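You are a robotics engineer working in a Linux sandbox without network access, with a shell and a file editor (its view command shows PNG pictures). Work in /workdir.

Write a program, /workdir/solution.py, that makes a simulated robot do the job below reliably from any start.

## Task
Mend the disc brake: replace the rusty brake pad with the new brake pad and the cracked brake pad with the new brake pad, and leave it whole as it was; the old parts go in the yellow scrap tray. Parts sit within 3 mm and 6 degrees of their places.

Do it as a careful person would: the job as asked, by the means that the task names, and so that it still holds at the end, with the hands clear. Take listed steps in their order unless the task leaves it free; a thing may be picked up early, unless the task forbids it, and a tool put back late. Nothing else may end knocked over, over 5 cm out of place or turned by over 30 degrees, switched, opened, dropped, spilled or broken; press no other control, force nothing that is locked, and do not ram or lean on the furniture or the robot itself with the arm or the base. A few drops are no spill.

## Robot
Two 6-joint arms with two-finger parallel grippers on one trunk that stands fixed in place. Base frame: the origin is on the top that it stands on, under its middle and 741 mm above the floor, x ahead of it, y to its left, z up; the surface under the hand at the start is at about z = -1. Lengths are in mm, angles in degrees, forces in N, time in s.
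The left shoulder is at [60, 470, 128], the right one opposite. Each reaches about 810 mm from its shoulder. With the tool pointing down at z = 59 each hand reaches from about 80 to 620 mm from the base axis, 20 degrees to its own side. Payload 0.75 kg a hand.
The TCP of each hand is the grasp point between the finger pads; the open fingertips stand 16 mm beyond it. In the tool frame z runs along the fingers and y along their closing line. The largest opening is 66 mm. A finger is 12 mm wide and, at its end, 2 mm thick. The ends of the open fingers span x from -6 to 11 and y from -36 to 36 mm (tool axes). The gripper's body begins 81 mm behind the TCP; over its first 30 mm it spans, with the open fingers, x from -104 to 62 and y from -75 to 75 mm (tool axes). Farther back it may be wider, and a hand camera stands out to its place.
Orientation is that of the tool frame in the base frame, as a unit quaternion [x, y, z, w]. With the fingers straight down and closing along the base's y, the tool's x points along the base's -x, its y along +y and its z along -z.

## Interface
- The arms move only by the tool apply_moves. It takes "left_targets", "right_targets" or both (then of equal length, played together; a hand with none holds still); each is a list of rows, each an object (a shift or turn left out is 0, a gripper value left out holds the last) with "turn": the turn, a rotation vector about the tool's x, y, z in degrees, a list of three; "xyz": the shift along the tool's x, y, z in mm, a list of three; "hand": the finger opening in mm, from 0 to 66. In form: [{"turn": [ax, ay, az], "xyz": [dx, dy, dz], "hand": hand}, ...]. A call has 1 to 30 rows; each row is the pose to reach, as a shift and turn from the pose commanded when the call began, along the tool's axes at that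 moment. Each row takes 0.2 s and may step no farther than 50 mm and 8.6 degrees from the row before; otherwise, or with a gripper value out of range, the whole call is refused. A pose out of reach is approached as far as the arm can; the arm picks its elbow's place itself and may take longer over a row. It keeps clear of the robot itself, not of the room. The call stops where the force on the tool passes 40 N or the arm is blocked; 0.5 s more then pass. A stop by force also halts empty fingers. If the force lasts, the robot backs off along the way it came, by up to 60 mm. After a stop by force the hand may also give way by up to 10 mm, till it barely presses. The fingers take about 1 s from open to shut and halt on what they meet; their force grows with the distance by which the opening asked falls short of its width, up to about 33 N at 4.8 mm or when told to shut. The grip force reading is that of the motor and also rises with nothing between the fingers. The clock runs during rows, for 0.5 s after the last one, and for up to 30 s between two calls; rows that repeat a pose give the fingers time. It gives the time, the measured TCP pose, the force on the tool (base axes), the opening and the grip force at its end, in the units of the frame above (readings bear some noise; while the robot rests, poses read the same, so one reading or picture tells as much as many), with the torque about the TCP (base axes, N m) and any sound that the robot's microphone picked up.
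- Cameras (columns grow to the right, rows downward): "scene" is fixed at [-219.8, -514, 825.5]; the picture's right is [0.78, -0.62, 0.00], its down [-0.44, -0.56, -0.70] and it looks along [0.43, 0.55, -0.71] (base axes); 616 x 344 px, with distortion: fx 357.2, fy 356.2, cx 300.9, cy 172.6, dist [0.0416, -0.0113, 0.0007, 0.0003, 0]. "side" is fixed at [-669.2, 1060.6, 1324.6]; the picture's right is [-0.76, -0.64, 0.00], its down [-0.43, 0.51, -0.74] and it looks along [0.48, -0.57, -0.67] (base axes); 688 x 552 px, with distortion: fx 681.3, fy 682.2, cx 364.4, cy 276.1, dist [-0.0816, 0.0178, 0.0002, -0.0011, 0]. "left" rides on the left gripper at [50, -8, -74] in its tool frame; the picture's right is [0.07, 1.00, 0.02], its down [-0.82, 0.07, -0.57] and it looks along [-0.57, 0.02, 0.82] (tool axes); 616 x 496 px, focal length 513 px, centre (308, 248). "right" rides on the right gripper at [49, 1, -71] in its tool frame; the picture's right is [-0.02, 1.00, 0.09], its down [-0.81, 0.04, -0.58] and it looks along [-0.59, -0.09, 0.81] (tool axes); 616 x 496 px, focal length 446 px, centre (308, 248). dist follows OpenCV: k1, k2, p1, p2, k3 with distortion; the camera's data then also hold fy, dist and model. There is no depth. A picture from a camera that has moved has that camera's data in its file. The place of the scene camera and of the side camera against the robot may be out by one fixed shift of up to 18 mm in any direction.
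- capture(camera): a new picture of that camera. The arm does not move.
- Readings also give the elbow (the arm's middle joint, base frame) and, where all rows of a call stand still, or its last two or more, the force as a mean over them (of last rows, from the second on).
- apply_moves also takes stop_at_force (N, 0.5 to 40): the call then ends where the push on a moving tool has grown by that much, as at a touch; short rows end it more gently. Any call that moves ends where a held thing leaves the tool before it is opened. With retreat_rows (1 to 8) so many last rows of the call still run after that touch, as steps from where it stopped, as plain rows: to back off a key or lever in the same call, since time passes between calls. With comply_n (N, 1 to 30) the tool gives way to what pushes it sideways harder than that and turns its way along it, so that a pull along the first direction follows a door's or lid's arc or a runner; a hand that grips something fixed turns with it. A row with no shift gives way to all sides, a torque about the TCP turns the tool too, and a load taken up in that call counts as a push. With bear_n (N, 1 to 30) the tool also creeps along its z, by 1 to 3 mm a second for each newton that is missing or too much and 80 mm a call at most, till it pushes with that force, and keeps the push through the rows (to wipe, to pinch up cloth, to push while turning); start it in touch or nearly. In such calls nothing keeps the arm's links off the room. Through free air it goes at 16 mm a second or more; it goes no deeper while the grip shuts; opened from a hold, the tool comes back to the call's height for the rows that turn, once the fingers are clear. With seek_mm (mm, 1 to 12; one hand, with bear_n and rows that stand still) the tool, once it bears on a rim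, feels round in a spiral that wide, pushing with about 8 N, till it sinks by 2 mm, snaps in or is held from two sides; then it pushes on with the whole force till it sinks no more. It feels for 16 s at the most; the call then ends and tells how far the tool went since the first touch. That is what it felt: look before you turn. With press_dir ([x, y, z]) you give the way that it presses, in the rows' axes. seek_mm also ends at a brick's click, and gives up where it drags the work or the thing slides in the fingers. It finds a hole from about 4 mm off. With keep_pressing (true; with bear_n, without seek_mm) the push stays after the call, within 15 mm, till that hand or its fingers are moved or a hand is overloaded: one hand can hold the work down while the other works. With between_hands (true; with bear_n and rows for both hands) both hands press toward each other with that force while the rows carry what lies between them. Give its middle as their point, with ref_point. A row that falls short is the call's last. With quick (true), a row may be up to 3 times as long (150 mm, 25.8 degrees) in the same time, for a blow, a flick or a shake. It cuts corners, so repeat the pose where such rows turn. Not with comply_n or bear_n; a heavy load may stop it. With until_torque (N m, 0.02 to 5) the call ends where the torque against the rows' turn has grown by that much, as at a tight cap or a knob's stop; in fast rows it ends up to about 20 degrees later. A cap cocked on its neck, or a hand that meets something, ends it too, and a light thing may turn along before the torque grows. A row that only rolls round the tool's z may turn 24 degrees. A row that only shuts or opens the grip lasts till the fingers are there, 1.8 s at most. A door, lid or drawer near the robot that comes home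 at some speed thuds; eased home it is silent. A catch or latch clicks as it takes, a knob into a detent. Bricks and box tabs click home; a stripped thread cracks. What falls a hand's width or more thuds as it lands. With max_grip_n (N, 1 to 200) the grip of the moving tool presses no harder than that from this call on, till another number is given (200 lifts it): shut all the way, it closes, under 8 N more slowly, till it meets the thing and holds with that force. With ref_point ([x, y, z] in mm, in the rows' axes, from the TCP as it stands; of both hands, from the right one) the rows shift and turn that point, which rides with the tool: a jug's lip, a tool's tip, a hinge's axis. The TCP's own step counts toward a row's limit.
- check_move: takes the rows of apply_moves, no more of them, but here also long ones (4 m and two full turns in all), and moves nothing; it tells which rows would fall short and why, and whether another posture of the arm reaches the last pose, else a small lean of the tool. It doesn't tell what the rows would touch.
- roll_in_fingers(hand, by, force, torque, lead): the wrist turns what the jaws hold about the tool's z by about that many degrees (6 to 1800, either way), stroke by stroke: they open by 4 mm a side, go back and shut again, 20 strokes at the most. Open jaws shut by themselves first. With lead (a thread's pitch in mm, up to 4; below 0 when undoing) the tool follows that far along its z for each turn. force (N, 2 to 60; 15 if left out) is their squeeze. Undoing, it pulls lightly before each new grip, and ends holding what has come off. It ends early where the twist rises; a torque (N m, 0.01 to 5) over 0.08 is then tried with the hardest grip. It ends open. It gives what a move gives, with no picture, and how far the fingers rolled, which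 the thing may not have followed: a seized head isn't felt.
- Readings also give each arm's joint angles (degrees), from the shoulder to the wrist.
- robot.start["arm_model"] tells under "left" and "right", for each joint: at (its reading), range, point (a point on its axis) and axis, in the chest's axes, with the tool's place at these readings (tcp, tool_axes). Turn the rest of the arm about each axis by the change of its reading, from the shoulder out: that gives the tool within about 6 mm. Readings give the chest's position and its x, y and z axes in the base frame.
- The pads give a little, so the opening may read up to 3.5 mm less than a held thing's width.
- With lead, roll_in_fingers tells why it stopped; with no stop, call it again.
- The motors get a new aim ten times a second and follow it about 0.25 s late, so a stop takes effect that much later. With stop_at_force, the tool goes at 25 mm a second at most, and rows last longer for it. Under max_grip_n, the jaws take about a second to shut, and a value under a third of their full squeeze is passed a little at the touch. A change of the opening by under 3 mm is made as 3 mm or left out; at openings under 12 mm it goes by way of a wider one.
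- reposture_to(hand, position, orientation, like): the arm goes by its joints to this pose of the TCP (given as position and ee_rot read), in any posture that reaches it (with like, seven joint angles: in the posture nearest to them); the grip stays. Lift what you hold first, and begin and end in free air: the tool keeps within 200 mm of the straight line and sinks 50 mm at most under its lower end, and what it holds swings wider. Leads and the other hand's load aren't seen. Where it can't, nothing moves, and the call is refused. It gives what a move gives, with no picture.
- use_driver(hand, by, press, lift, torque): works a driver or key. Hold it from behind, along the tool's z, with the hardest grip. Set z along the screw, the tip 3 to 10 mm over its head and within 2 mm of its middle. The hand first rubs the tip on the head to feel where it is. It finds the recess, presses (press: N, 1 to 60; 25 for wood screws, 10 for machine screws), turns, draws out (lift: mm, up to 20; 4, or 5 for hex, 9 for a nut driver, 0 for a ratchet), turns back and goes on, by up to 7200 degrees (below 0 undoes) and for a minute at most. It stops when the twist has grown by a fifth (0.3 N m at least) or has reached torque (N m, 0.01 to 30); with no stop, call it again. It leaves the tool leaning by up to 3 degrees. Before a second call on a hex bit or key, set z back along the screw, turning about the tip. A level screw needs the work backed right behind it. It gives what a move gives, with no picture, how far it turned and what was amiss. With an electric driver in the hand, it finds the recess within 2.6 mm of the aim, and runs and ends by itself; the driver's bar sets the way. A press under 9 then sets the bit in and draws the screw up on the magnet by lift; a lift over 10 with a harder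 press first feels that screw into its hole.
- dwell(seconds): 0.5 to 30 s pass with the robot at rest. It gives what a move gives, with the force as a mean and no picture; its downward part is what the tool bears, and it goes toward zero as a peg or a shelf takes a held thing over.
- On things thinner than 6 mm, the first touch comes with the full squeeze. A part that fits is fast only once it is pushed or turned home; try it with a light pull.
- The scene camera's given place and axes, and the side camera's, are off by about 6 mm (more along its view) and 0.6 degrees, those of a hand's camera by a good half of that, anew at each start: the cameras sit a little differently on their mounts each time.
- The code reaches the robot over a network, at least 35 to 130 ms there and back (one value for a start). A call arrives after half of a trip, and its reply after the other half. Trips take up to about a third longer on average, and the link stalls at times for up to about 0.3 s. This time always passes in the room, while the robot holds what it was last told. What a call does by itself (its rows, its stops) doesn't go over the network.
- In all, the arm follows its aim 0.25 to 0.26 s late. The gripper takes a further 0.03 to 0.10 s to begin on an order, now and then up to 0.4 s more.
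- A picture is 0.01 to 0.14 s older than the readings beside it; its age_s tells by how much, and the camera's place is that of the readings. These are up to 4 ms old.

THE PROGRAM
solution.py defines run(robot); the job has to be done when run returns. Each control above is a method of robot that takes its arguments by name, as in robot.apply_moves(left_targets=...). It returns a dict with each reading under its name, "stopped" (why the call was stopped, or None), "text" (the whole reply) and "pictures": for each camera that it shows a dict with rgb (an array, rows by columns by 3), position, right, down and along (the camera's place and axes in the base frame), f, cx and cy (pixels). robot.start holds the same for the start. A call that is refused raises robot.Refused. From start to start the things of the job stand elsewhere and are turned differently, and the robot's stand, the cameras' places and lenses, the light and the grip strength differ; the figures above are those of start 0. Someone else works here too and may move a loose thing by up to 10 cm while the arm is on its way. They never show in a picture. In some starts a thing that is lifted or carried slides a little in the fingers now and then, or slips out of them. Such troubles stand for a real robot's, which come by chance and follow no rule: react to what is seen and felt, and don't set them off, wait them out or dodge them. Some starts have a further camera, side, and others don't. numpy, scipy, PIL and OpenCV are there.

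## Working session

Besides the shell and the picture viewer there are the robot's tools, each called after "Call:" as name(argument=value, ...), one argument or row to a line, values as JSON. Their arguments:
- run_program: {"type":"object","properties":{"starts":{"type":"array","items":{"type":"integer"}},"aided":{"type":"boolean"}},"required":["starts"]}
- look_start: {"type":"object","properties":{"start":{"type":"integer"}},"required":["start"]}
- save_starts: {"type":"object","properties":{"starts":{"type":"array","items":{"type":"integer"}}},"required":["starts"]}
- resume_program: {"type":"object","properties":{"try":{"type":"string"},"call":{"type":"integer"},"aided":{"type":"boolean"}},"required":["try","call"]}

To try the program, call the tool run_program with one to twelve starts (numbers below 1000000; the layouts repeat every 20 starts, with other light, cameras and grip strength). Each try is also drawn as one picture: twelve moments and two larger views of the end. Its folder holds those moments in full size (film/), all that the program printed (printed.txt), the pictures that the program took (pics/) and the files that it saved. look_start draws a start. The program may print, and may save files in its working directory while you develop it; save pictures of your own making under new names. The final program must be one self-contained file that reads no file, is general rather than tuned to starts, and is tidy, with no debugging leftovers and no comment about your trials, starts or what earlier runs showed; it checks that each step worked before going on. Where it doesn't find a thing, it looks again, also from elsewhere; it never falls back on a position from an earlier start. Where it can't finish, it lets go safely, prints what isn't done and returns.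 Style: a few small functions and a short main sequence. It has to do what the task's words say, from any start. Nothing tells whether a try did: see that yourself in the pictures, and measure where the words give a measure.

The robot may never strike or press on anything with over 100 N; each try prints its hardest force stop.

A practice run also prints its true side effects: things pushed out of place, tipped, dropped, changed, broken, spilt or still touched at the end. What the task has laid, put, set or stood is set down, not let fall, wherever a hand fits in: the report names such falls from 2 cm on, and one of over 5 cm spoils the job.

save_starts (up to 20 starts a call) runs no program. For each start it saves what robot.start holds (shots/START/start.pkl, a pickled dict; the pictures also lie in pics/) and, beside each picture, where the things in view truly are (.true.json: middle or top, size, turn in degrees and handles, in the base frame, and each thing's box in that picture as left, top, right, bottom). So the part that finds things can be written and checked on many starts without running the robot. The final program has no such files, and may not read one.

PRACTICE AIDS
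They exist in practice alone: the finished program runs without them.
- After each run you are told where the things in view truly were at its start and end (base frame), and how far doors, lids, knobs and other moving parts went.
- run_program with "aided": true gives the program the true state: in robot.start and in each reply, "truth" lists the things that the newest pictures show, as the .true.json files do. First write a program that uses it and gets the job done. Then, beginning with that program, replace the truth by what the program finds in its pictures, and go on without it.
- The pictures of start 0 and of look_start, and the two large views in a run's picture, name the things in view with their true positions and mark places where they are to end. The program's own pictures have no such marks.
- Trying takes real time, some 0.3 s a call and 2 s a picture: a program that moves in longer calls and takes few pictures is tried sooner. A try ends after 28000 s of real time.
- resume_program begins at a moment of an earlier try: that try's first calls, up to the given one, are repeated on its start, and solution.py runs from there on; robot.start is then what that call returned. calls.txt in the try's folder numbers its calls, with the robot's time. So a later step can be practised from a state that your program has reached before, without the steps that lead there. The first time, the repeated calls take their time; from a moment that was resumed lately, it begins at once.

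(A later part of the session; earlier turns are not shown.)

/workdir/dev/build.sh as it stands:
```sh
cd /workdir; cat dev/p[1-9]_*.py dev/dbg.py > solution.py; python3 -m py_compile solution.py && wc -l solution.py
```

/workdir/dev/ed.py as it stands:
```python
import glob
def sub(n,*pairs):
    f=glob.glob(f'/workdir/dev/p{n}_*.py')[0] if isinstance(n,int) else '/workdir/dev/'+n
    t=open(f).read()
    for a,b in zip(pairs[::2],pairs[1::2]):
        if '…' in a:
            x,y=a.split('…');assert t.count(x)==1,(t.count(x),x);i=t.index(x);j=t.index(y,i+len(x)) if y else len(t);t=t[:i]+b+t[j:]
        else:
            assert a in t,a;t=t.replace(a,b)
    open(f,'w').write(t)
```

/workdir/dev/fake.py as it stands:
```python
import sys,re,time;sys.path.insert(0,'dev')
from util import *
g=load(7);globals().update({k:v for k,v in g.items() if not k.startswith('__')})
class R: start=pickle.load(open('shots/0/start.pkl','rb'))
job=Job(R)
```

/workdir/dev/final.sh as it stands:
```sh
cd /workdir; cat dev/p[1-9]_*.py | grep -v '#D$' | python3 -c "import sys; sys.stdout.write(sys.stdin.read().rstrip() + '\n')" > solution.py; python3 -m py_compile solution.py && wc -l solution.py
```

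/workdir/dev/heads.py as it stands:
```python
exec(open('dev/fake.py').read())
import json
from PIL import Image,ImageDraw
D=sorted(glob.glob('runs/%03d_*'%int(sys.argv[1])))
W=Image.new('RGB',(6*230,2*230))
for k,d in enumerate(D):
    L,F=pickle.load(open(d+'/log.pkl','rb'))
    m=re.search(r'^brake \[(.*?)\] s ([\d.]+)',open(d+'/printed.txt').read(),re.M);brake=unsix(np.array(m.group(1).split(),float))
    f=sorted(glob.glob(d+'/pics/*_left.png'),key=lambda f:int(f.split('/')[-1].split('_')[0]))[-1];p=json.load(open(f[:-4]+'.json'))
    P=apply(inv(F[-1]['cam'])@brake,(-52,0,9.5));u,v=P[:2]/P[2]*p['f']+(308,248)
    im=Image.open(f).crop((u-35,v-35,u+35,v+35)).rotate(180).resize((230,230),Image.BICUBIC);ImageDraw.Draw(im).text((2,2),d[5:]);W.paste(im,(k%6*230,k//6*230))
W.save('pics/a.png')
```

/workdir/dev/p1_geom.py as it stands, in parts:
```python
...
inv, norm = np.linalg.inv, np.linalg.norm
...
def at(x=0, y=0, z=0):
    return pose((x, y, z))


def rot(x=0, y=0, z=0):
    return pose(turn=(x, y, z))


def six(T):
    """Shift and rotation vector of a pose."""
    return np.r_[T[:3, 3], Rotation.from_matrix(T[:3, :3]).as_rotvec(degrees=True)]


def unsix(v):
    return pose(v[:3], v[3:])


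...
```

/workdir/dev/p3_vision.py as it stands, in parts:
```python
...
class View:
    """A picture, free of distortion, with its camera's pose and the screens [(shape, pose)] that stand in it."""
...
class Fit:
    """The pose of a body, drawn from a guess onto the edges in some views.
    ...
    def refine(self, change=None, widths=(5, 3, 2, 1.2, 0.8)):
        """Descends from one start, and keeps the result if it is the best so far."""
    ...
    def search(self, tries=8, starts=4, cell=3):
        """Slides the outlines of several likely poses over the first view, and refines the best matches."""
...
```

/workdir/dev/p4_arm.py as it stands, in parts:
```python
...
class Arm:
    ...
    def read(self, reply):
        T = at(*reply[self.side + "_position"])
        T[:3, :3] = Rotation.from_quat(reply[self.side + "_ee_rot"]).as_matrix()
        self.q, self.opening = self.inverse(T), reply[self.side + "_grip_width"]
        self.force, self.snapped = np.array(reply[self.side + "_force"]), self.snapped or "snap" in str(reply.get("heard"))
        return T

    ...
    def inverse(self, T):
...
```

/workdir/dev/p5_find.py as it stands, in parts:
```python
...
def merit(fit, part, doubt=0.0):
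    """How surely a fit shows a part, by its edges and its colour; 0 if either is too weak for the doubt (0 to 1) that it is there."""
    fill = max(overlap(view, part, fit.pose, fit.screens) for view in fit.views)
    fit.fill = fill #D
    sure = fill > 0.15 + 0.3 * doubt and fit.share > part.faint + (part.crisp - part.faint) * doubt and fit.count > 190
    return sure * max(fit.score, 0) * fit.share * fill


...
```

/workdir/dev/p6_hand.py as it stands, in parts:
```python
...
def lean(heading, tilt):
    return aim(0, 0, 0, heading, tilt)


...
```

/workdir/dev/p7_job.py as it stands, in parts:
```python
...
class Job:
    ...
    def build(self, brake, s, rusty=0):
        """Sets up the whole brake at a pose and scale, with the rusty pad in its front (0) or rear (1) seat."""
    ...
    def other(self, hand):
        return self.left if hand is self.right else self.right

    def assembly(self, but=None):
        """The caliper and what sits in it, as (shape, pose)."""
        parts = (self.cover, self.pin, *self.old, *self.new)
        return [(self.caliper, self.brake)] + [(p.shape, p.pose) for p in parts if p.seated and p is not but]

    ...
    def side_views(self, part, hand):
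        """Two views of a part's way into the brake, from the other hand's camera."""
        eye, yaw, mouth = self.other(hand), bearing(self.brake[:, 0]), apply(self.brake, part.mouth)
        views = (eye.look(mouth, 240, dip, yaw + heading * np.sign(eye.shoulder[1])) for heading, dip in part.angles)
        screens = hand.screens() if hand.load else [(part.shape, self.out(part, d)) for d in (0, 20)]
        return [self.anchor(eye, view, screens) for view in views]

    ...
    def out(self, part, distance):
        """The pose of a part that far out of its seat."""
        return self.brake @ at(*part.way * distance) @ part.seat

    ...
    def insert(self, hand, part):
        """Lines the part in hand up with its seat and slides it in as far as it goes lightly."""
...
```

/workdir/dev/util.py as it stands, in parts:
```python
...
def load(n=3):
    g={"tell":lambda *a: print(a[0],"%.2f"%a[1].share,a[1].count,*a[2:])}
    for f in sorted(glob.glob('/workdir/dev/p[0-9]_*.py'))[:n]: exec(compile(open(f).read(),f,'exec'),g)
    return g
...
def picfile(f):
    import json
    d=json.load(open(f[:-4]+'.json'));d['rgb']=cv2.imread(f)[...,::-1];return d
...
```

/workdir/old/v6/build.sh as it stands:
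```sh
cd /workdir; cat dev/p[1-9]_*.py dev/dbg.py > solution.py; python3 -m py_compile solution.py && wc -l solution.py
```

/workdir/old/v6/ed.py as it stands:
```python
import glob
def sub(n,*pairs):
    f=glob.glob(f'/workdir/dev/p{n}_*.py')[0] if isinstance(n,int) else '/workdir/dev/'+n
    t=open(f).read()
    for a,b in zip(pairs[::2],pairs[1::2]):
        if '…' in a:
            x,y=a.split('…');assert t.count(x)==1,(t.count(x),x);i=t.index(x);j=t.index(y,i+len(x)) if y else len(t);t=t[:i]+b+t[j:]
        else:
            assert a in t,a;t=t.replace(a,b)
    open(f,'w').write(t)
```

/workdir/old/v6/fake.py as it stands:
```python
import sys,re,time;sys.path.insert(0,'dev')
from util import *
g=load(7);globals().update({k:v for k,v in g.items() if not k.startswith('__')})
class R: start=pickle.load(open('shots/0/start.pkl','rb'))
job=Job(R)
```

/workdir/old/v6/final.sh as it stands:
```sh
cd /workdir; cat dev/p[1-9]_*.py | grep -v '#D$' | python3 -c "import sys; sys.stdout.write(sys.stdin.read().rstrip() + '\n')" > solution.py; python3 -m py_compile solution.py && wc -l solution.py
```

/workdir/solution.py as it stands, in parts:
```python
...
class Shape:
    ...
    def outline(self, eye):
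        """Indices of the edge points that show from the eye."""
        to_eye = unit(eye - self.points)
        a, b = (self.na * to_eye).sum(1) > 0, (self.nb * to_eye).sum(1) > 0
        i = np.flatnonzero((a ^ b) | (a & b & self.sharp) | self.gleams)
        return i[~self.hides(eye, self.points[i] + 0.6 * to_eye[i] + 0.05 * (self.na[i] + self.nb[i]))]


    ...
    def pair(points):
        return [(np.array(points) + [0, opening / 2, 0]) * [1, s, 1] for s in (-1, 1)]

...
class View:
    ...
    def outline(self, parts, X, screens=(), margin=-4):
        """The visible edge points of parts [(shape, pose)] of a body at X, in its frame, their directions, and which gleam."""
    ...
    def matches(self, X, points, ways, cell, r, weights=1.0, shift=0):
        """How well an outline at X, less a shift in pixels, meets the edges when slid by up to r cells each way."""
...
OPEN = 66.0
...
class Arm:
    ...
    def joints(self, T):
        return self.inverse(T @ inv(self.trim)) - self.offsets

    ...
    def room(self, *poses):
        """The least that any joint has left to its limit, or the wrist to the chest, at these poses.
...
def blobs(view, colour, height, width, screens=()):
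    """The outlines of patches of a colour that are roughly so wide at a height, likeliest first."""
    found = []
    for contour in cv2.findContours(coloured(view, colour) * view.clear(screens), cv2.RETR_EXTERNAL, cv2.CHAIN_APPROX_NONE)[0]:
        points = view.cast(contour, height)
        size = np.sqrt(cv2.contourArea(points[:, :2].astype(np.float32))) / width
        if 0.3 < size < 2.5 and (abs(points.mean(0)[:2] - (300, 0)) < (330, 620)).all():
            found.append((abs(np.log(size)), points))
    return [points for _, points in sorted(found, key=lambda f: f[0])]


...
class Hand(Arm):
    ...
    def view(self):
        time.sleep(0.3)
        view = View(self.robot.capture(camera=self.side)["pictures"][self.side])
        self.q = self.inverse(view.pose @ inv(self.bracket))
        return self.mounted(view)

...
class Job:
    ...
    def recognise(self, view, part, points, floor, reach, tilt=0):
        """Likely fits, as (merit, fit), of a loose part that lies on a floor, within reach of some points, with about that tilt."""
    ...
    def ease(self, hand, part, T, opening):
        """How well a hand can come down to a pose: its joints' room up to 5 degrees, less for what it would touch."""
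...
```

```bash
cd /workdir && cat > /tmp/s110.py <<'E'
import sys;sys.path.insert(0,'dev')
from util import *
g=load(7);globals().update({k:v for k,v in g.items() if not k.startswith('__') and k not in('draw','load')})
np.set_printoptions(precision=1,suppress=True)
J=Job.__new__(Job);J.build(unsix(np.array([207.1,5.5,137.6,0,0,8.3])),1.0055)
for p in (J.cover,J.pin,*J.old): p.seated=False
J.new[0].seated=True;J.new[0].pose=J.out(J.new[0],0);part=J.new[1]
V={}
for a,b,h in ((452,455,65),(461,464,46),(470,474,46),(479,482,65),(486,489,46),(496,499,46),(503,506,46),(510,514,46)):
    views=[]
    for n in (a,b):
        v=View(picfile(f'runs/044_start110/pics/{n}_left.png'))
        f=Fit([v],J.assembly(),at(),(9,9,9,3,3,3),v.pose).search(30,6)
        v.pose=inv(f.pose)@v.pose;views.append(v)
    V[a]=views,h
    res=[]
    for dx in range(-14,9,2):
      for dy in (-3,0,3):
        f=Fit(views,[(part.shape,at())],J.out(part,h)@at(dx,dy),(3,3,3,3,1.5,1.5),screens=J.assembly()).refine()
        s=six(inv(J.brake)@f.pose)
        if all(norm(s[:3]-r[1][:3])>1.5 or f.score>r[0]+10 for r in res): res.append((f.score,s,f.share,merit(f,part),f.fill))
    print(a,*['\n   %d %s %.2f m%d f%.2f'%r for r in sorted(res,key=lambda r:-r[0])[:4]])
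pickle.dump({a:([v.pose for v in vs],h) for a,(vs,h) in V.items()},open('/tmp/v110.pkl','wb'))
E
python3 /tmp/s110.py
```

```text
452 
   387 [ 1.1  0.2 68.  -0.   0.2  0.3] 0.72 m219 f0.79 
   376 [ 1.1  0.2 68.  -0.   0.2  0.3] 0.72 m212 f0.79 
   145 [ 3.8 -1.1 67.8  0.3  1.7 -4.7] 0.45 m0 f0.76 
   125 [-5.5  9.3 70.8 -1.2 -0.6  2.7] 0.37 m0 f0.76
461 
   347 [ 5.7 -4.2 47.5  0.1  0.1 -1.1] 0.67 m185 f0.80 
   209 [ 2.5  0.1 49.  -0.1 -0.   0.2] 0.51 m0 f0.79 
   163 [ 2.6  0.  44.3 -0.5 -0.2  0.2] 0.44 m0 f0.76 
   127 [ 0.7  2.8 49.3  2.4  2.3  1.8] 0.39 m0 f0.78
470 
   260 [-6.2  0.1 46.4  0.7 -0.8  0.6] 0.56 m110 f0.75 
   259 [-6.2  0.1 50.5  0.8 -0.8  0.7] 0.56 m112 f0.77 
   208 [-4.   8.2 48.4  0.4 -0.5 -0.6] 0.48 m0 f0.58 
   194 [-4.7  6.  47.4  3.  -1.1 -0.9] 0.44 m0 f0.59
479 
   351 [-7.1  2.4 63.5 -0.1  0.2  0.6] 0.68 m184 f0.77 
   340 [-7.1  2.4 63.5 -0.2  0.2  0.6] 0.68 m178 f0.77 
   168 [-8.3 -2.  63.3 -1.   0.3  1.1] 0.46 m0 f0.63 
   131 [-1.5 -5.4 60.4  3.8  3.2 -1. ] 0.40 m0 f0.78
486 
   351 [ 3.6 -1.9 46.7  0.7  0.2 -0.4] 0.66 m184 f0.80 
   340 [ 3.6 -1.9 46.7  0.7  0.2 -0.4] 0.66 m179 f0.80 
   210 [ 2.2  0.  47.1 -2.5 -2.3  0. ] 0.48 m0 f0.79 
   192 [ 0.5  2.3 47.9  0.4  0.1  0.9] 0.45 m0 f0.79
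496 
   255 [-5.1  1.4 46.6  1.  -0.5  0.4] 0.56 m108 f0.76 
   251 [-5.1  1.3 50.5  1.2 -0.3  0.4] 0.56 m109 f0.78 
   245 [-5.1  1.4 46.5  1.  -0.5  0.4] 0.55 m103 f0.76 
   179 [-3.9  6.4 47.5  3.8 -0.8 -1.1] 0.44 m0 f0.62
503 
   318 [ 5.4 -3.1 46.1 -1.   0.6 -0.5] 0.63 m160 f0.80 
   196 [ 2.4  1.3 47.7 -1.4  0.4  1.2] 0.45 m0 f0.80 
   146 [ 4.3  0.1 44.7  4.1  1.  -6.1] 0.49 m0 f0.70 
   137 [ 0.4  4.1 48.5  1.5  3.   2.6] 0.41 m0 f0.79
510 
   255 [-5.7  0.8 49.6  1.6 -0.3  0.2] 0.55 m0 f0.77 
   252 [-5.7  1.  44.7  1.6 -0.5  0.3] 0.56 m105 f0.75 
   187 [-4.4  6.2 46.7  4.3 -0.8 -1.3] 0.46 m0 f0.61 
   172 [-2.4 -3.8 49.1  2.3  0.1 -0.7] 0.44 m0 f0.78
```

```bash
cd /workdir && cat > /tmp/cr.py <<'E'
import glob,pickle,os,re,numpy as np
np.set_printoptions(precision=1,suppress=True,linewidth=200)
allv=[]
for d in sorted(glob.glob('runs/03[79]_*')+glob.glob('runs/04[0-9]_*')):
    t=open(d+'/printed.txt').read()
    S=[[float(x) for x in m.split()] for m in re.findall(r'\n  sight \[([^\]]*)\]',t)]
    if not S: continue
    out=[]
    if os.path.exists(d+'/log.pkl'):
        L,_=pickle.load(open(d+'/log.pkl','rb'));last=None;cur=0
        for e in L:
            if e['name']!='apply_moves': continue
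            p=np.array(e['r']['right_position'])
            if 'right_targets' in e['kw']:
                if cur: out.append(cur)
                last,cur=p,0
            elif last is not None and e['r']['right_grip_width']<60: cur=max(np.linalg.norm(p-last),.01)
    allv+=out
    if len(S)>13 or max(out,default=0)>1.5: print(d[5:],len(S),np.array(out))
print(np.percentile(allv,[50,90,99,100]))
E
python3 /tmp/cr.py
```

```text
037_start1002 12 [0.6 0.4 0.2 0.9 0.  0.2 0.2 1.5 0.2 0.6 0.2 0.7 0.2 0.4 0.6 0.6 0.5 0.2 0.1]
037_start1004 12 [0.2 0.8 0.2 0.  0.4 0.  0.1 0.1 0.1 0.1 0.3 0.1 0.3 0.4 0.5 0.3 1.7 0.7 0.1 0.1 0.1]
037_start1011 12 [1.1 0.9 1.2 0.8 0.5 0.  1.  0.3 0.3 0.  0.4 0.8 0.  0.1 1.6 0.3 1.7 0.1 0.1]
037_start1014 12 [0.7 0.5 0.8 0.2 0.3 0.1 0.5 0.3 2.  0.3 0.3 0.4 0.3 0.1 0.9 1.  0.  0.1 0.2]
037_start1015 11 [0.4 0.2 0.7 0.2 0.2 0.2 0.3 0.1 0.5 0.1 0.  0.8 0.5 0.1 0.  1.6 0.2 0.1 0.1 0.3]
039_start1006 12 [0.4 0.5 0.2 0.4 0.  0.2 0.6 1.7 0.1 0.1 0.8 0.8 0.  0.  1.8 1.3 0.4 0.1 0. ]
039_start1008 12 [0.5 0.5 0.3 0.2 1.3 0.2 0.1 0.6 0.2 0.  0.9 1.7 0.  0.2 1.4 0.3 0.2 0.2 0.1]
039_start1013 13 [0.5 0.4 0.3 2.6 1.7 0.9 0.2 0.9 5.  5.4 0.7 0.2 0.3 0.3 0.  0.9 0.3 0.2 0.3 0.1]
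039_start1017 12 [0.1 1.5 0.4 0.4 0.  1.  0.1 0.2 0.  0.  0.2 0.5 0.9 0.1 1.2 0.2 0.2 0.1 0.1]
039_start1018 12 [1.1 0.6 1.4 0.1 0.1 0.2 0.3 0.2 0.5 0.4 0.4 1.5 0.1 0.4 0.5 0.3 0.4 0.1 0. ]
039_start63 12 [0.  1.2 0.9 0.2 0.  0.  0.1 0.1 0.7 0.4 0.9 0.7 0.5 0.2 2.  0.3 0.1 0.2 0.2]
040_start1024 12 [0.2 0.4 0.2 0.4 0.6 0.1 0.1 0.  0.  0.2 0.9 0.  0.4 0.2 0.2 0.1 0.7 0.1 1.8 0.2 0.7]
040_start1025 13 [0.2 1.2 0.4 1.  0.4 0.2 1.2 0.6 0.3 0.1 0.5 0.5 0.8 0.2 1.  1.1 0.1 2.6 0.3 0.4 0.2]
040_start1028 12 [0.2 0.4 0.  0.6 0.1 0.5 0.1 1.3 0.1 0.5 0.6 0.7 0.4 0.4 0.1 0.5 0.2 1.6 0.  0.6 0.5 0.1 0.2 0.5 1.1 0.2 0.3 0.9 0.8 0.5 1.3 0.4]
040_start1031 12 [0.8 0.9 1.8 0.3 0.1 0.4 0.2 0.1 0.5 0.2 0.1 0.1 1.  0.  1.  0.2 0.3 0.3 0.2]
040_start1037 12 [0.1 1.1 1.5 0.4 0.1 0.4 0.8 0.1 0.6 0.2 0.4 0.3 0.1 0.1 0.7 0.9 2.5 0.5 0.1]
041_start1023 12 [0.7 0.6 0.2 2.7 0.1 0.5 0.1 0.8 0.1 0.3 0.5 0.7 0.1 0.1 1.1 0.1 0.3 0.1 0. ]
045_start107 12 [0.3 0.6 0.2 2.  0.4 0.1 0.5 0.2 0.2 0.2 0.4 0.5 0.2 0.  0.5 0.2 1.3 0.1 0.1]
045_start108 12 [0.4 0.7 0.3 0.3 0.  0.5 0.9 0.3 0.4 0.2 0.3 0.2 0.2 0.  1.9 0.2 1.7 0.2 0. ]
045_start110 12 [0.8 0.1 0.5 1.  0.1 0.3 0.2 0.4 2.1 0.7 0.2 1.  0.3 0.4 0.8 0.2 0.2 0.2 0.3]
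045_start118 12 [0.6 0.7 0.5 0.3 0.5 0.6 0.3 0.5 0.1 1.3 0.6 0.4 0.6 0.3 0.5 0.  1.7 0.2 0.2 0.1 0.2]
[0.3 1.  1.9 5.4]
```

```bash
cd /workdir && cat > /tmp/cr2.py <<'E'
import pickle,sys,numpy as np
np.set_printoptions(precision=1,suppress=True,linewidth=200)
for d in sys.argv[1:]:
  L,_=pickle.load(open(f'runs/{d}/log.pkl','rb'));L=[e for e in L if e['name']=='apply_moves']
  for i in range(3,len(L)-2):
    P=[np.array(e['r']['right_position']) for e in L[i-3:i+3]]
    if 'right_targets' in L[i]['kw'] and 'left_targets' in L[i+1]['kw'] and np.linalg.norm(P[4]-P[3])>2.3 and L[i]['r']['right_grip_width']<60:
        print(d)
        for e in L[i-2:i+3]: print('  ',e['n'],e['r']['time_s'],list(e['kw'])[0][:1],len(list(e['kw'].values())[0]),np.array(list(e['kw'].values())[0][-1]['xyz']),e['r']['right_position'],e['r']['right_force'])
E
python3 /tmp/cr2.py 039_start1013 040_start1037 041_start1023; grep '^  sight' runs/039_start1013/printed.txt | sed 's/  */ /g'
```

```text
039_start1013
   295 398.9 r 2 [27.6 -1.9 28.3] [332.1, 41.8, 233.5] [6.8, 9.1, 1.9]
   296 399.6 r 1 [-2.4  3.3  0.8] [333.0, 41.2, 233.5] [5.7, 8.2, 0.5]
   297 400.4 r 1 [-5.3 -0.7 -8.1] [331.1, 41.0, 241.3] [4.2, 6.8, 0.3]
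   298 403.4 l 12 [-116.7   12.3  136.6] [331.0, 41.5, 243.9] [5.9, 8.1, 2.0]
   300 408.3 l 20 [-32.7 -98.7  31. ] [331.0, 41.5, 243.9] [5.6, 7.3, 1.4]
039_start1013
   378 521.6 r 1 [-1.4  1.8  0.2] [296.0, 36.9, 221.3] [2.5, 5.0, -1.7]
   379 522.4 r 1 [ 1.6 -1.7 -0.2] [299.0, 35.9, 222.0] [3.9, 7.7, -0.1]
   380 523.1 r 1 [ 0.7  0.1 -0.3] [297.6, 36.5, 222.3] [3.2, 6.3, 0.9]
   381 527.6 l 20 [-36.6  99.4  36. ] [302.1, 34.3, 222.6] [4.2, 6.3, -0.4]
   382 528.6 l 2 [ 3.9  8.5 -0.9] [302.1, 34.3, 222.6] [4.4, 6.2, 1.3]
039_start1013
   385 534.5 l 2 [ 3.4 -9.6 -3.4] [302.0, 34.2, 222.7] [4.3, 5.9, 0.3]
   387 536.6 r 1 [-4.9  4.3 12.4] [292.6, 39.5, 222.7] [-3.6, -7.3, -4.6]
   388 537.4 r 1 [ 3.2 -2.5 -5. ] [293.3, 39.4, 223.4] [1.7, 3.6, 0.8]
   389 541.9 l 20 [-36.8  98.4  36.3] [298.3, 37.4, 223.4] [2.5, 3.3, 0.2]
   390 542.9 l 2 [ 3.9  8.1 -0.4] [298.3, 37.4, 223.4] [2.0, 3.6, 0.4]
040_start1037
   578 802.5 r 4 [-19.4   2.4 -31.2] [457.4, -409.3, 65.8] [-0.2, 0.3, -3.9]
   579 806.9 r 19 [  11.6  419.3 -246.7] [334.0, -2.8, 301.5] [-4.7, -6.2, -5.0]
   580 808.1 r 3 [21.5 -0.2 34.4] [335.0, -2.2, 253.6] [6.0, 7.7, 3.3]
   581 811.1 l 12 [-202.9   19.5  115.9] [333.0, -3.5, 252.8] [-1.7, -1.7, -2.7]
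   583 816.1 l 19 [  -9.9 -101.7   47. ] [333.0, -3.5, 252.8] [-1.7, -0.4, -2.8]
041_start1023
   319 438.6 r 2 [19.7  4.6 32. ] [333.4, 22.5, 236.2] [5.8, 9.5, 2.4]
   320 439.4 r 1 [ 0.3 -1.4 -2.5] [333.6, 21.2, 237.7] [7.1, 9.0, 2.2]
   321 440.2 r 1 [-2.5 -3.  -7.5] [331.7, 22.2, 242.6] [1.5, 1.1, -2.5]
   322 443.4 l 13 [-156.2   -9.   136. ] [331.1, 22.0, 245.2] [-1.0, 1.1, -2.6]
   324 448.4 l 20 [-39.  -85.6  35.8] [331.1, 22.0, 245.2] [0.7, -0.3, -3.2]
 sight [-0.6 0. 68.6 0.1 -0. 0.4] 0.76 0.80
 sight [ 0.9 -2.1 44.9 -0.7 -0.1 0.1] 0.76 0.84
 sight [-0.4 -0.6 0.9 -0.2 -0.5 0.7] 0.79 0.82
 sight [ 1.5 -1.6 67.6 -0.6 -0.2 0.3] 0.77 0.86
 sight [ 3.7 -2.8 46.3 0.5 0.4 -0.7] 0.72 0.86
 sight [ 0.8 0.6 47.2 -0.1 -0.2 0.4] 0.72 0.86
 sight [ 0.1 1.2 1.2 -0.3 -0.2 -0. ] 0.83 0.85
 sight [-95.6 1.3 -5.3 -0.8 2.5 1.2] 0.65 0.76
 sight [-79.2 -0.9 -0.3 -0.4 -0.1 0.2] 0.67 0.76
 sight [-34.7 0.6 0. -0.5 -0.5 -0.2] 0.64 0.65
 sight [ 2.9 -0.2 80.5 0.5 -1. -0.4] 0.83 0.98
 sight [-0.4 -1.2 62. -0.1 -0.1 -0.4] 0.75 0.99
 sight [ 0.2 -0.1 1.2 0.8 -0.5 -0.4] 0.85 0.74
```

```bash
cd /workdir/dev && cat > /tmp/e.py <<'E'
from ed import sub
sub(4,'''        self.q, self.opening = self.inverse(T), reply[self.side + "_grip_width"]''',
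'''        self.reply, self.q, self.opening = reply, self.inverse(T), reply[self.side + "_grip_width"]''')
sub(7,'''        views = self.side_views(part, hand)
        guess,''','''        views = self.side_views(part, hand)
        hand.read(self.other(hand).reply)  # an arm may still settle while the other one moves
        guess,''',
'part.first_grips, 13,','part.first_grips, 15,','self.out(part, 0))[0] < 11:','self.out(part, 0))[0] < 13:')
sub(6,'draws = [((-35, 1.2, 7.4), rot(x=30) @ lean(0, 0), 7.2, 24)]','draws = [((-33, 1.2, 7.4), rot(x=30) @ lean(0, 0), 6.6, 24)]')
E
PYTHONPATH=. python3 /tmp/e.py && cd .. && bash dev/build.sh
```

```text
1361 solution.py
```

Call:
run_program(
  starts=[1028,1029,108,1007,1024,1031,120,133],
  aided=true,
)

```text
start 1028: the program ran to its end; ended at 961 s after 699 calls; force stops 0; side effects: none; picture: runs/046_start1028/film.png
truly, at the start (base frame, mm): new brake pad middle [304.0, -230.0, 52.0], turned -83.0 degrees; new brake pad middle [364.0, -223.0, 52.0], turned -83.0 degrees; pad pin middle [311.0, 33.0, 147.0], turned -83.0 degrees; pad cover middle [322.0, 34.0, 154.0], turned -83.0 degrees; rusty brake pad middle [309.0, 33.0, 144.0], turned -83.0 degrees; cracked brake pad middle [335.0, 36.0, 144.0], turned 97.0 degrees; yellow scrap tray top [261.0, 312.0, -1.0], turned -79.0 degrees; scrap tray middle [261.0, 312.0, 13.0], turned -79.0 degrees; leaflet middle [507.0, 387.0, 126.0], turned -91.0 degrees
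truly, at the end (base frame, mm): new brake pad middle [310.0, 33.0, 144.0], turned -83.0 degrees; new brake pad middle [335.0, 35.0, 144.0], turned 97.0 degrees; pad pin middle [311.0, 33.0, 147.0], turned -83.0 degrees; pad cover middle [322.0, 34.0, 154.0], turned -83.0 degrees; rusty brake pad middle [293.0, 326.0, 6.0], turned 11.0 degrees; cracked brake pad middle [232.0, 312.0, 6.0], turned 12.0 degrees; yellow scrap tray top [261.0, 312.0, -1.0], turned -79.0 degrees; scrap tray middle [261.0, 312.0, 13.0], turned -79.0 degrees; leaflet middle [507.0, 387.0, 126.0], turned -91.0 degrees

start 1029: the program ran to its end; ended at 1098 s after 778 calls; force stops 0; side effects: none; picture: runs/046_start1029/film.png
truly, at the start (base frame, mm): new brake pad middle [206.0, -242.0, 49.0], turned -97.0 degrees; new brake pad middle [264.0, -249.0, 49.0], turned -97.0 degrees; pad pin middle [274.0, 12.0, 142.0], turned -97.0 degrees; pad cover middle [285.0, 10.0, 149.0], turned -97.0 degrees; rusty brake pad middle [273.0, 12.0, 139.0], turned -97.0 degrees; cracked brake pad middle [298.0, 9.0, 139.0], turned 83.0 degrees; yellow scrap tray top [309.0, 304.0, -3.0], turned -97.0 degrees; scrap tray middle [309.0, 304.0, 11.0], turned -97.0 degrees
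truly, at the end (base frame, mm): new brake pad middle [272.0, 12.0, 139.0], turned -97.0 degrees; new brake pad middle [298.0, 9.0, 139.0], turned 83.0 degrees; pad pin middle [274.0, 12.0, 141.0], turned -97.0 degrees; pad cover middle [285.0, 10.0, 149.0], turned -97.0 degrees; rusty brake pad middle [343.0, 309.0, 4.0], turned -8.0 degrees; cracked brake pad middle [282.0, 316.0, 4.0], turned 171.0 degrees; yellow scrap tray top [309.0, 304.0, -3.0], turned -97.0 degrees; scrap tray middle [309.0, 304.0, 11.0], turned -97.0 degrees

start 108: the program ran to its end; ended at 884 s after 635 calls; force stops 0; side effects: none; picture: runs/046_start108/film.png
truly, at the start (base frame, mm): new brake pad middle [304.0, -230.0, 52.0], turned -83.0 degrees; new brake pad middle [364.0, -223.0, 52.0], turned -83.0 degrees; pad pin middle [311.0, 33.0, 147.0], turned -83.0 degrees; pad cover middle [322.0, 34.0, 154.0], turned -83.0 degrees; rusty brake pad middle [309.0, 33.0, 144.0], turned -83.0 degrees; cracked brake pad middle [335.0, 36.0, 144.0], turned 97.0 degrees; yellow scrap tray top [261.0, 312.0, -1.0], turned -79.0 degrees; scrap tray middle [261.0, 312.0, 13.0], turned -79.0 degrees; leaflet middle [507.0, 387.0, 126.0], turned -91.0 degrees
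truly, at the end (base frame, mm): new brake pad middle [309.0, 33.0, 144.0], turned -83.0 degrees; new brake pad middle [335.0, 36.0, 144.0], turned 97.0 degrees; pad pin middle [312.0, 33.0, 147.0], turned -83.0 degrees; pad cover middle [322.0, 34.0, 154.0], turned -84.0 degrees; rusty brake pad middle [293.0, 322.0, 6.0], turned 9.0 degrees; cracked brake pad middle [229.0, 315.0, 6.0], turned 13.0 degrees; yellow scrap tray top [261.0, 312.0, -1.0], turned -79.0 degrees; scrap tray middle [261.0, 312.0, 13.0], turned -79.0 degrees; leaflet middle [507.0, 387.0, 126.0], turned -91.0 degrees

start 1007: the program ran to its end; ended at 901 s after 644 calls; force stops 0; side effects: none; picture: runs/046_start1007/film.png
truly, at the start (base frame, mm): new brake pad middle [160.0, -284.0, 54.0], turned -92.0 degrees; new brake pad middle [218.0, -286.0, 54.0], turned -92.0 degrees; pad pin middle [209.0, -26.0, 145.0], turned -92.0 degrees; pad cover middle [220.0, -26.0, 152.0], turned -92.0 degrees; rusty brake pad middle [207.0, -26.0, 142.0], turned -92.0 degrees; cracked brake pad middle [232.0, -27.0, 142.0], turned 88.0 degrees; yellow scrap tray top [205.0, 268.0, 3.0], turned -84.0 degrees; scrap tray middle [205.0, 268.0, 16.0], turned -84.0 degrees; leaflet middle [589.0, 263.0, 127.0], turned -87.0 degrees; brake cleaner can middle [674.0, 579.0, 99.0], turned -115.0 degrees
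truly, at the end (base frame, mm): new brake pad middle [232.0, -26.0, 142.0], turned 87.0 degrees; new brake pad middle [207.0, -25.0, 142.0], turned -92.0 degrees; pad pin middle [209.0, -26.0, 145.0], turned -92.0 degrees; pad cover middle [220.0, -26.0, 152.0], turned -93.0 degrees; rusty brake pad middle [239.0, 282.0, 10.0], turned -170.0 degrees; cracked brake pad middle [178.0, 277.0, 10.0], turned 6.0 degrees; yellow scrap tray top [205.0, 268.0, 3.0], turned -84.0 degrees; scrap tray middle [205.0, 268.0, 16.0], turned -84.0 degrees; leaflet middle [589.0, 263.0, 127.0], turned -87.0 degrees

start 1024: the program ran to its end; ended at 903 s after 656 calls; force stops 0; side effects: none; picture: runs/046_start1024/film.png
truly, at the start (base frame, mm): new brake pad middle [167.0, -241.0, 46.0], turned -103.0 degrees; new brake pad middle [249.0, -254.0, 46.0], turned -111.0 degrees; pad pin middle [263.0, 4.0, 138.0], turned -103.0 degrees; pad cover middle [274.0, 1.0, 145.0], turned -103.0 degrees; rusty brake pad middle [261.0, 4.0, 135.0], turned -103.0 degrees; cracked brake pad middle [286.0, -2.0, 135.0], turned 77.0 degrees; yellow scrap tray top [339.0, 255.0, -5.0], turned -114.0 degrees; scrap tray middle [339.0, 255.0, 8.0], turned -114.0 degrees; leaflet middle [572.0, 208.0, 121.0], turned -99.0 degrees; hydraulic fluid bottle middle [639.0, -171.0, 100.0], turned -108.0 degrees
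truly, at the end (base frame, mm): new brake pad middle [286.0, -2.0, 135.0], turned 77.0 degrees; new brake pad middle [261.0, 5.0, 135.0], turned -103.0 degrees; pad pin middle [263.0, 4.0, 138.0], turned -104.0 degrees; pad cover middle [274.0, 1.0, 145.0], turned -104.0 degrees; rusty brake pad middle [363.0, 237.0, 2.0], turned -22.0 degrees; cracked brake pad middle [312.0, 270.0, 2.0], turned 154.0 degrees; yellow scrap tray top [339.0, 255.0, -5.0], turned -114.0 degrees; scrap tray middle [339.0, 255.0, 8.0], turned -114.0 degrees; leaflet middle [572.0, 208.0, 121.0], turned -99.0 degrees

start 1031: the program ran to its end; ended at 879 s after 622 calls; force stops 0; side effects: none; picture: runs/046_start1031/film.png
truly, at the start (base frame, mm): new brake pad middle [246.0, -322.0, 54.0], turned -93.0 degrees; new brake pad middle [304.0, -326.0, 54.0], turned -93.0 degrees; pad pin middle [298.0, -65.0, 145.0], turned -93.0 degrees; pad cover middle [309.0, -65.0, 152.0], turned -93.0 degrees; rusty brake pad middle [297.0, -65.0, 142.0], turned -93.0 degrees; cracked brake pad middle [322.0, -66.0, 142.0], turned 87.0 degrees; yellow scrap tray top [308.0, 229.0, 3.0], turned -93.0 degrees; scrap tray middle [308.0, 229.0, 16.0], turned -93.0 degrees
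truly, at the end (base frame, mm): new brake pad middle [296.0, -64.0, 142.0], turned -93.0 degrees; new brake pad middle [321.0, -65.0, 142.0], turned 86.0 degrees; pad pin middle [299.0, -65.0, 145.0], turned -93.0 degrees; pad cover middle [309.0, -65.0, 152.0], turned -93.0 degrees; rusty brake pad middle [342.0, 234.0, 10.0], turned -4.0 degrees; cracked brake pad middle [277.0, 234.0, 10.0], turned 173.0 degrees; yellow scrap tray top [308.0, 229.0, 3.0], turned -93.0 degrees; scrap tray middle [308.0, 229.0, 16.0], turned -93.0 degrees

start 120: the program ran to its end; ended at 963 s after 680 calls; force stops 0; side effects: none; picture: runs/046_start120/film.png
truly, at the start (base frame, mm): new brake pad middle [168.0, -274.0, 54.0], turned -79.0 degrees; new brake pad middle [224.0, -263.0, 54.0], turned -79.0 degrees; pad pin middle [157.0, -11.0, 144.0], turned -79.0 degrees; pad cover middle [167.0, -9.0, 151.0], turned -79.0 degrees; rusty brake pad middle [155.0, -11.0, 142.0], turned -79.0 degrees; cracked brake pad middle [180.0, -7.0, 142.0], turned 101.0 degrees; yellow scrap tray top [112.0, 254.0, 3.0], turned -76.0 degrees; scrap tray middle [112.0, 254.0, 16.0], turned -76.0 degrees; leaflet middle [378.0, 395.0, 126.0], turned -80.0 degrees; hydraulic fluid bottle middle [611.0, -87.0, 103.0], turned -53.0 degrees
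truly, at the end (base frame, mm): new brake pad middle [155.0, -11.0, 142.0], turned -80.0 degrees; new brake pad middle [180.0, -7.0, 142.0], turned 101.0 degrees; pad pin middle [157.0, -11.0, 144.0], turned -79.0 degrees; pad cover middle [167.0, -9.0, 151.0], turned -80.0 degrees; rusty brake pad middle [147.0, 265.0, 10.0], turned -164.0 degrees; cracked brake pad middle [86.0, 256.0, 10.0], turned 14.0 degrees; yellow scrap tray top [112.0, 255.0, 3.0], turned -76.0 degrees; leaflet middle [378.0, 395.0, 126.0], turned -80.0 degrees; scrap tray middle [112.0, 255.0, 16.0], turned -76.0 degrees

start 133: the program ran to its end; ended at 1013 s after 711 calls; force stops 0; side effects: none; picture: runs/046_start133/film.png
truly, at the start (base frame, mm): new brake pad middle [315.0, -220.0, 46.0], turned -79.0 degrees; new brake pad middle [372.0, -209.0, 46.0], turned -79.0 degrees; pad pin middle [301.0, 42.0, 138.0], turned -79.0 degrees; pad cover middle [312.0, 44.0, 145.0], turned -79.0 degrees; rusty brake pad middle [299.0, 42.0, 135.0], turned -79.0 degrees; cracked brake pad middle [324.0, 47.0, 135.0], turned 101.0 degrees; yellow scrap tray top [259.0, 305.0, -6.0], turned -86.0 degrees; scrap tray middle [259.0, 305.0, 7.0], turned -86.0 degrees; leaflet middle [580.0, 307.0, 117.0], turned -62.0 degrees
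truly, at the end (base frame, mm): new brake pad middle [300.0, 42.0, 135.0], turned -79.0 degrees; new brake pad middle [324.0, 47.0, 135.0], turned 101.0 degrees; pad pin middle [301.0, 42.0, 138.0], turned 102.0 degrees; pad cover middle [312.0, 44.0, 145.0], turned -79.0 degrees; rusty brake pad middle [291.0, 315.0, 1.0], turned 4.0 degrees; cracked brake pad middle [231.0, 309.0, 1.0], turned -179.0 degrees; yellow scrap tray top [259.0, 305.0, -6.0], turned -86.0 degrees; scrap tray middle [259.0, 305.0, 7.0], turned -86.0 degrees; leaflet middle [580.0, 307.0, 117.0], turned -62.0 degrees
```

```bash
cd /workdir && for d in runs/046_*; do echo $d $(grep -c 'was blocked' $d/printed.txt) $(grep Setback $d/printed.txt | tr '\n' ' '); python3 - $d <<'E'
import sys,re
t=open(sys.argv[1]+'/printed.txt').read().split('grasp rusty')[0]
for b in t.split('grasp pad pin')[1:]:
    l=b.split('\n');o=[]
    for x in l[1:]:
        if x.startswith('   shove'):
            w=x.split();o.append((float(w[3]),w[-1],float(w[2])))
            if len(o)>3 and o[-1][0]<o[-2][0]-4: o.pop();break
    print('   ',re.sub(' +',' ',l[0])[:70],' '.join(f'{a:.0f}:{b}' for k,(a,b,f) in enumerate(o) if k==len(o)-1 or k==0 or abs(float(b)-float(o[k-1][1]))>0.3),'F',max([f for *_,f in o],default=0))
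E
done; python3 dev/heads.py 046
```

```text
runs/046_start1007 4
     0 0 5 off [-0.2 -0.2 -0.3 0.3 -0.1 -0.2] opening 16.1 16.8 0:16.1 18:16.1 F 18.5
     0 0 5 off [-1. -1. -0.3 0.1 -0.4 -0.7] opening 7.1 6.5 0:7.1 73:7.1 F 18.4
runs/046_start1024 5
     0 0 5 off [-1.1 0.3 -1.4 0.6 -0.4 0.3] opening 16.2 16.9 0:16.2 22:16.2 F 17.7
     0 0 5 off [-0.3 -0.2 0.5 0. -0.5 0.2] opening 7.2 6.6 0:7.2 80:7.2 F 17.9
runs/046_start1028 23
     0 1 5 off [ 1. 0.4 -0.8 0.5 0.6 -0.4] opening 17.0 17.5 0:17.0 18:17.0 F 25.2
     0 0 5 off [-2.2 0.9 -0. -0.5 -1. -0.1] opening 7.8 6.8 0:7.8 111:7.8 F 21.7
runs/046_start1029 59
     0 1 5 off [ 1.1 0.5 -2.2 0.5 0.4 -0.5] opening 16.5 17.2 0:16.5 19:16.5 F 34.0
     0 0 5 off [-0.8 0.6 -1.6 -0.3 -0.3 -0.2] opening 7.2 6.7 0:6.9 52:7.8 51:4.5 F 34.0
runs/046_start1031 1
     0 0 5 off [ 1.8 -0.4 -0.8 0.4 0.6 -0.2] opening 15.8 16.9 0:15.8 0:16.2 18:16.2 F 20.2
     0 0 5 off [-0.2 0.1 0.6 0. -0.8 -0.4] opening 7.3 6.5 0:7.3 79:7.3 F 20.9
runs/046_start108 6
     0 1 5 off [-0.2 0.1 -0.7 0.3 0.1 -0. ] opening 16.8 17.5 0:16.8 21:16.8 F 15.0
     0 0 5 off [ 0.7 -0.1 -0.3 0. -0.1 -0.1] opening 7.6 6.8 0:7.6 73:7.6 F 15.4
runs/046_start120 0 Setback: the pad cover has moved.
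     0 0 5 off [-0.7 -0.2 -0.7 0.7 -0.1 0.3] opening 16.2 16.8 0:16.2 18:16.2 F 16.3
     0 0 5 off [-0.5 -0.9 1.7 0.4 -0.4 0.4] opening 7.1 6.5 0:7.1 58:7.5 73:7.3 F 16.1
runs/046_start133 0 Setback: the pad pin left the fingers.
     0 1 5 off [ 0.7 0.2 -1.4 0.5 0.4 -0.5] opening 16.3 17.0 0:16.3 18:16.3 F 14.3
     0 0 5 off [ 0.5 0.5 0.9 0.1 -0.4 -0.4] opening 7.1 6.6 0:7.1 17:7.4 47:7.1 71:7.1 F 13.4
     0 0 5 off [-2.2 0.9 1. 0.1 -0.4 -0.3] opening 4.4 5.6 5:4.4 12:26.0 24:26.0 F 2.0
```

View /workdir/pics/a.png

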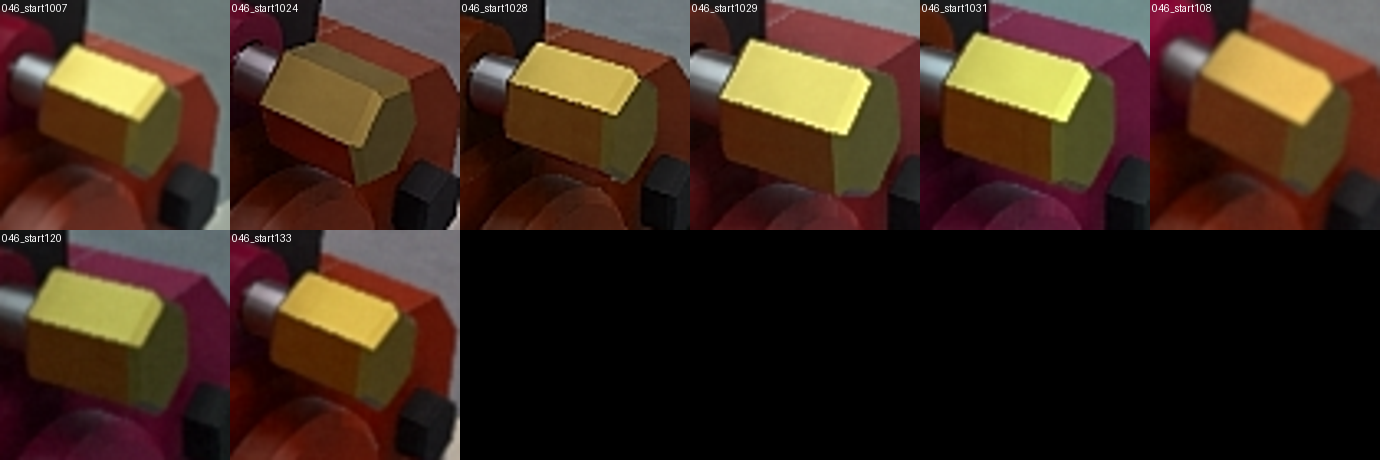

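```bash
cd /workdir && bash dev/final.sh && python3 - <<'E'
import ast,re,collections
src=open('solution.py').read();t=ast.parse(src)
uses=collections.Counter(re.findall(r'[A-Za-z_]\w*',re.sub(r'"""[\s\S]*?"""|#.*','',src)))
for n in ast.walk(t):
    if isinstance(n,(ast.FunctionDef,ast.ClassDef)) and uses[n.name]<2: print('unused',n.name)
    if isinstance(n,ast.Name) and isinstance(n.ctx,ast.Store) and uses[n.id]<2: print('unused',n.id,n.lineno)
    if isinstance(n,ast.Attribute) and isinstance(n.ctx,ast.Store) and uses[n.attr]<2: print('unused attr',n.attr)
    if isinstance(n,ast.FunctionDef):
        loads={m.id for m in ast.walk(n) if isinstance(m,ast.Name) and isinstance(m.ctx,ast.Load)}
        st={m.id for m in ast.walk(n) if isinstance(m,ast.Name) and isinstance(m.ctx,ast.Store)}|{a.arg for a in n.args.args}
        if st-loads-{'_','self'}: print(n.name,st-loads-{'_','self'})
print(sorted(((n.end_lineno-n.lineno+1,n.name) for n in ast.walk(t) if isinstance(n,ast.FunctionDef)),reverse=True)[:8])
E
awk 'length>140{print NR": "$0}' solution.py
```

```text
1301 solution.py
unused run
[(26, 'grasp'), (25, 'refine'), (24, 'insert'), (24, '__init__'), (23, 'survey'), (23, 'glide'), (22, 'send'), (21, 'find')]
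830:         views = [View(self.robot.capture(camera=name)["pictures"][name]) for name in ("scene", "side") if name in self.robot.start["pictures"]]
839:                 fit = max((Fit([view], self.assembly(), guess, (12, 12, 12, 3, 3, 4)).search(4, 1) for guess in guesses), key=lambda f: f.score)
944:                 fits += [fit.refine(change, (7, 5, 3, 2, 1.2, 0.8)) for _, change, fit in sorted(matches, key=lambda m: -m[0])[:4 + tilt // 3]]
964:         guesses = [fit.pose @ flip for flip in part.flips] + [other.pose for _, other in self.recognise(view, part, centre, self.table + 3, 40)][:2]
965:         both = max((Fit([view, *fit.views], fit.parts, X, [4] * 6, screens=fit.screens).search(4, 2) for X in guesses), key=lambda f: f.score)
988:             for where in ((likely, self.table, 40), (grid, self.table, 75), (likely, self.table + 10, 50, 22), ([top] * beside, top[2] - 10, 60, 22)):
1029:             match = np.min([view.matches(X, *view.outline(body, X)[:2], cell, r)[c[:, 1], c[:, 0]] for view, c in zip(views, cells)], axis=0)
1043:         fits = [Fit(views, [(part.shape, at())], self.out(part, d), spread, screens=self.assembly()).search(2, 1) for d in np.arange(0, part.depth, 12)]
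1162:         goal = max((goal @ inv(hand.held) for goal in goals), key=lambda T: self.ease(hand, hand.load, T, OPEN) - 0.01 * abs(hand.joints(T)[3::2]).sum())
1218:         start, opening = max(((self.out(part, rest) @ touch, width) for touch, width in part.presses), key=lambda p: min(hand.room(p[0]), 8))
```

```bash
cd /workdir/dev && cat > /tmp/e.py <<'E'
from ed import sub
sub(7,
'''        views = [View(self.robot.capture(camera=name)["pictures"][name]) for name in ("scene", "side") if name in self.robot.start["pictures"]]''',
'''        names = [name for name in ("scene", "side") if name in self.robot.start["pictures"]]
        views = [View(self.robot.capture(camera=name)["pictures"][name]) for name in names]''',
'''                fit = max((Fit([view], self.assembly(), guess, (12, 12, 12, 3, 3, 4)).search(4, 1) for guess in guesses), key=lambda f: f.score)''',
'''                fits = [Fit([view], self.assembly(), guess, (12, 12, 12, 3, 3, 4)).search(4, 1) for guess in guesses]
                fit = max(fits, key=lambda f: f.score)''',
'''                fits += [fit.refine(change, (7, 5, 3, 2, 1.2, 0.8)) for _, change, fit in sorted(matches, key=lambda m: -m[0])[:4 + tilt // 3]]''',
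'''                matches.sort(key=lambda m: -m[0])
                fits += [fit.refine(change, (7, 5, 3, 2, 1.2, 0.8)) for _, change, fit in matches[:4 + tilt // 3]]''',
'''        guesses = [fit.pose @ flip for flip in part.flips] + [other.pose for _, other in self.recognise(view, part, centre, self.table + 3, 40)][:2]
        both = max((Fit([view, *fit.views], fit.parts, X, [4] * 6, screens=fit.screens).search(4, 2) for X in guesses), key=lambda f: f.score)''',
'''        guesses = [fit.pose @ flip for flip in part.flips]
        guesses += [other.pose for _, other in self.recognise(view, part, centre, self.table + 3, 40)][:2]
        fits = [Fit([view, *fit.views], fit.parts, X, [4] * 6, screens=fit.screens).search(4, 2) for X in guesses]
        both = max(fits, key=lambda f: f.score)''',
'''            found = []
            for where in ((likely, self.table, 40), (grid, self.table, 75), (likely, self.table + 10, 50, 22), ([top] * beside, top[2] - 10, 60, 22)):''',
'''            level, found = [(likely, self.table, 40), (grid, self.table, 75)], []
            tilted = [(likely, self.table + 10, 50, 22), ([top] * beside, top[2] - 10, 60, 22)]
            for where in level + tilted:''',
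'''            match = np.min([view.matches(X, *view.outline(body, X)[:2], cell, r)[c[:, 1], c[:, 0]] for view, c in zip(views, cells)], axis=0)''',
'''            matches = [view.matches(X, *view.outline(body, X)[:2], cell, r) for view in views]
            match = np.min([m[c[:, 1], c[:, 0]] for m, c in zip(matches, cells)], axis=0)''',
'''        fits = [Fit(views, [(part.shape, at())], self.out(part, d), spread, screens=self.assembly()).search(2, 1) for d in np.arange(0, part.depth, 12)]''',
'''        guesses = [self.out(part, distance) for distance in np.arange(0, part.depth, 12)]
        fits = [Fit(views, [(part.shape, at())], X, spread, screens=self.assembly()).search(2, 1) for X in guesses]''',
'''        goal = max((goal @ inv(hand.held) for goal in goals), key=lambda T: self.ease(hand, hand.load, T, OPEN) - 0.01 * abs(hand.joints(T)[3::2]).sum())''',
'''        tools = [goal @ inv(hand.held) for goal in goals]
        goal = max(tools, key=lambda T: self.ease(hand, hand.load, T, OPEN) - 0.01 * abs(hand.joints(T)[3::2]).sum())''',
'''        start, opening = max(((self.out(part, rest) @ touch, width) for touch, width in part.presses), key=lambda p: min(hand.room(p[0]), 8))''',
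'''        starts = [(self.out(part, rest) @ touch, opening) for touch, opening in part.presses]
        start, opening = max(starts, key=lambda pair: min(hand.room(pair[0]), 8))''')
E
PYTHONPATH=. python3 /tmp/e.py && cd .. && bash dev/final.sh && mkdir -p old/v11 && cp dev/p[1-7]_*.py old/v11/ && cp solution.py old/final_v11.py && awk 'length>140' solution.py | wc -l; grep -n '#' solution.py | grep -v -e '-----' | sed 's/.*#/#/' 
```

```text
1311 solution.py
0
# the gleam on the pin's shaft lies this far over its axis, and is twice as wide
# N m per degree
# smaller errors of a joint are left alone
# so many mm or degrees of lead with no force to match: the robot has dropped the command
# the command's lead, going back and forth
# it has come free
# least and most hue (degrees), saturation, and brightness against the bench
# from the middle of the fingertips to the tool's frame
# a rack may hide so much of a standing pad
# the part in hand, and its pose in the tool's frame
# how that part was taken, and how often that has failed since
# poses with less ease are not tried
# N, the hardest push or pull, of which the joints' friction takes some
# shut fingers leave only a strip of the view
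# an arm may still settle while the other one moves
```

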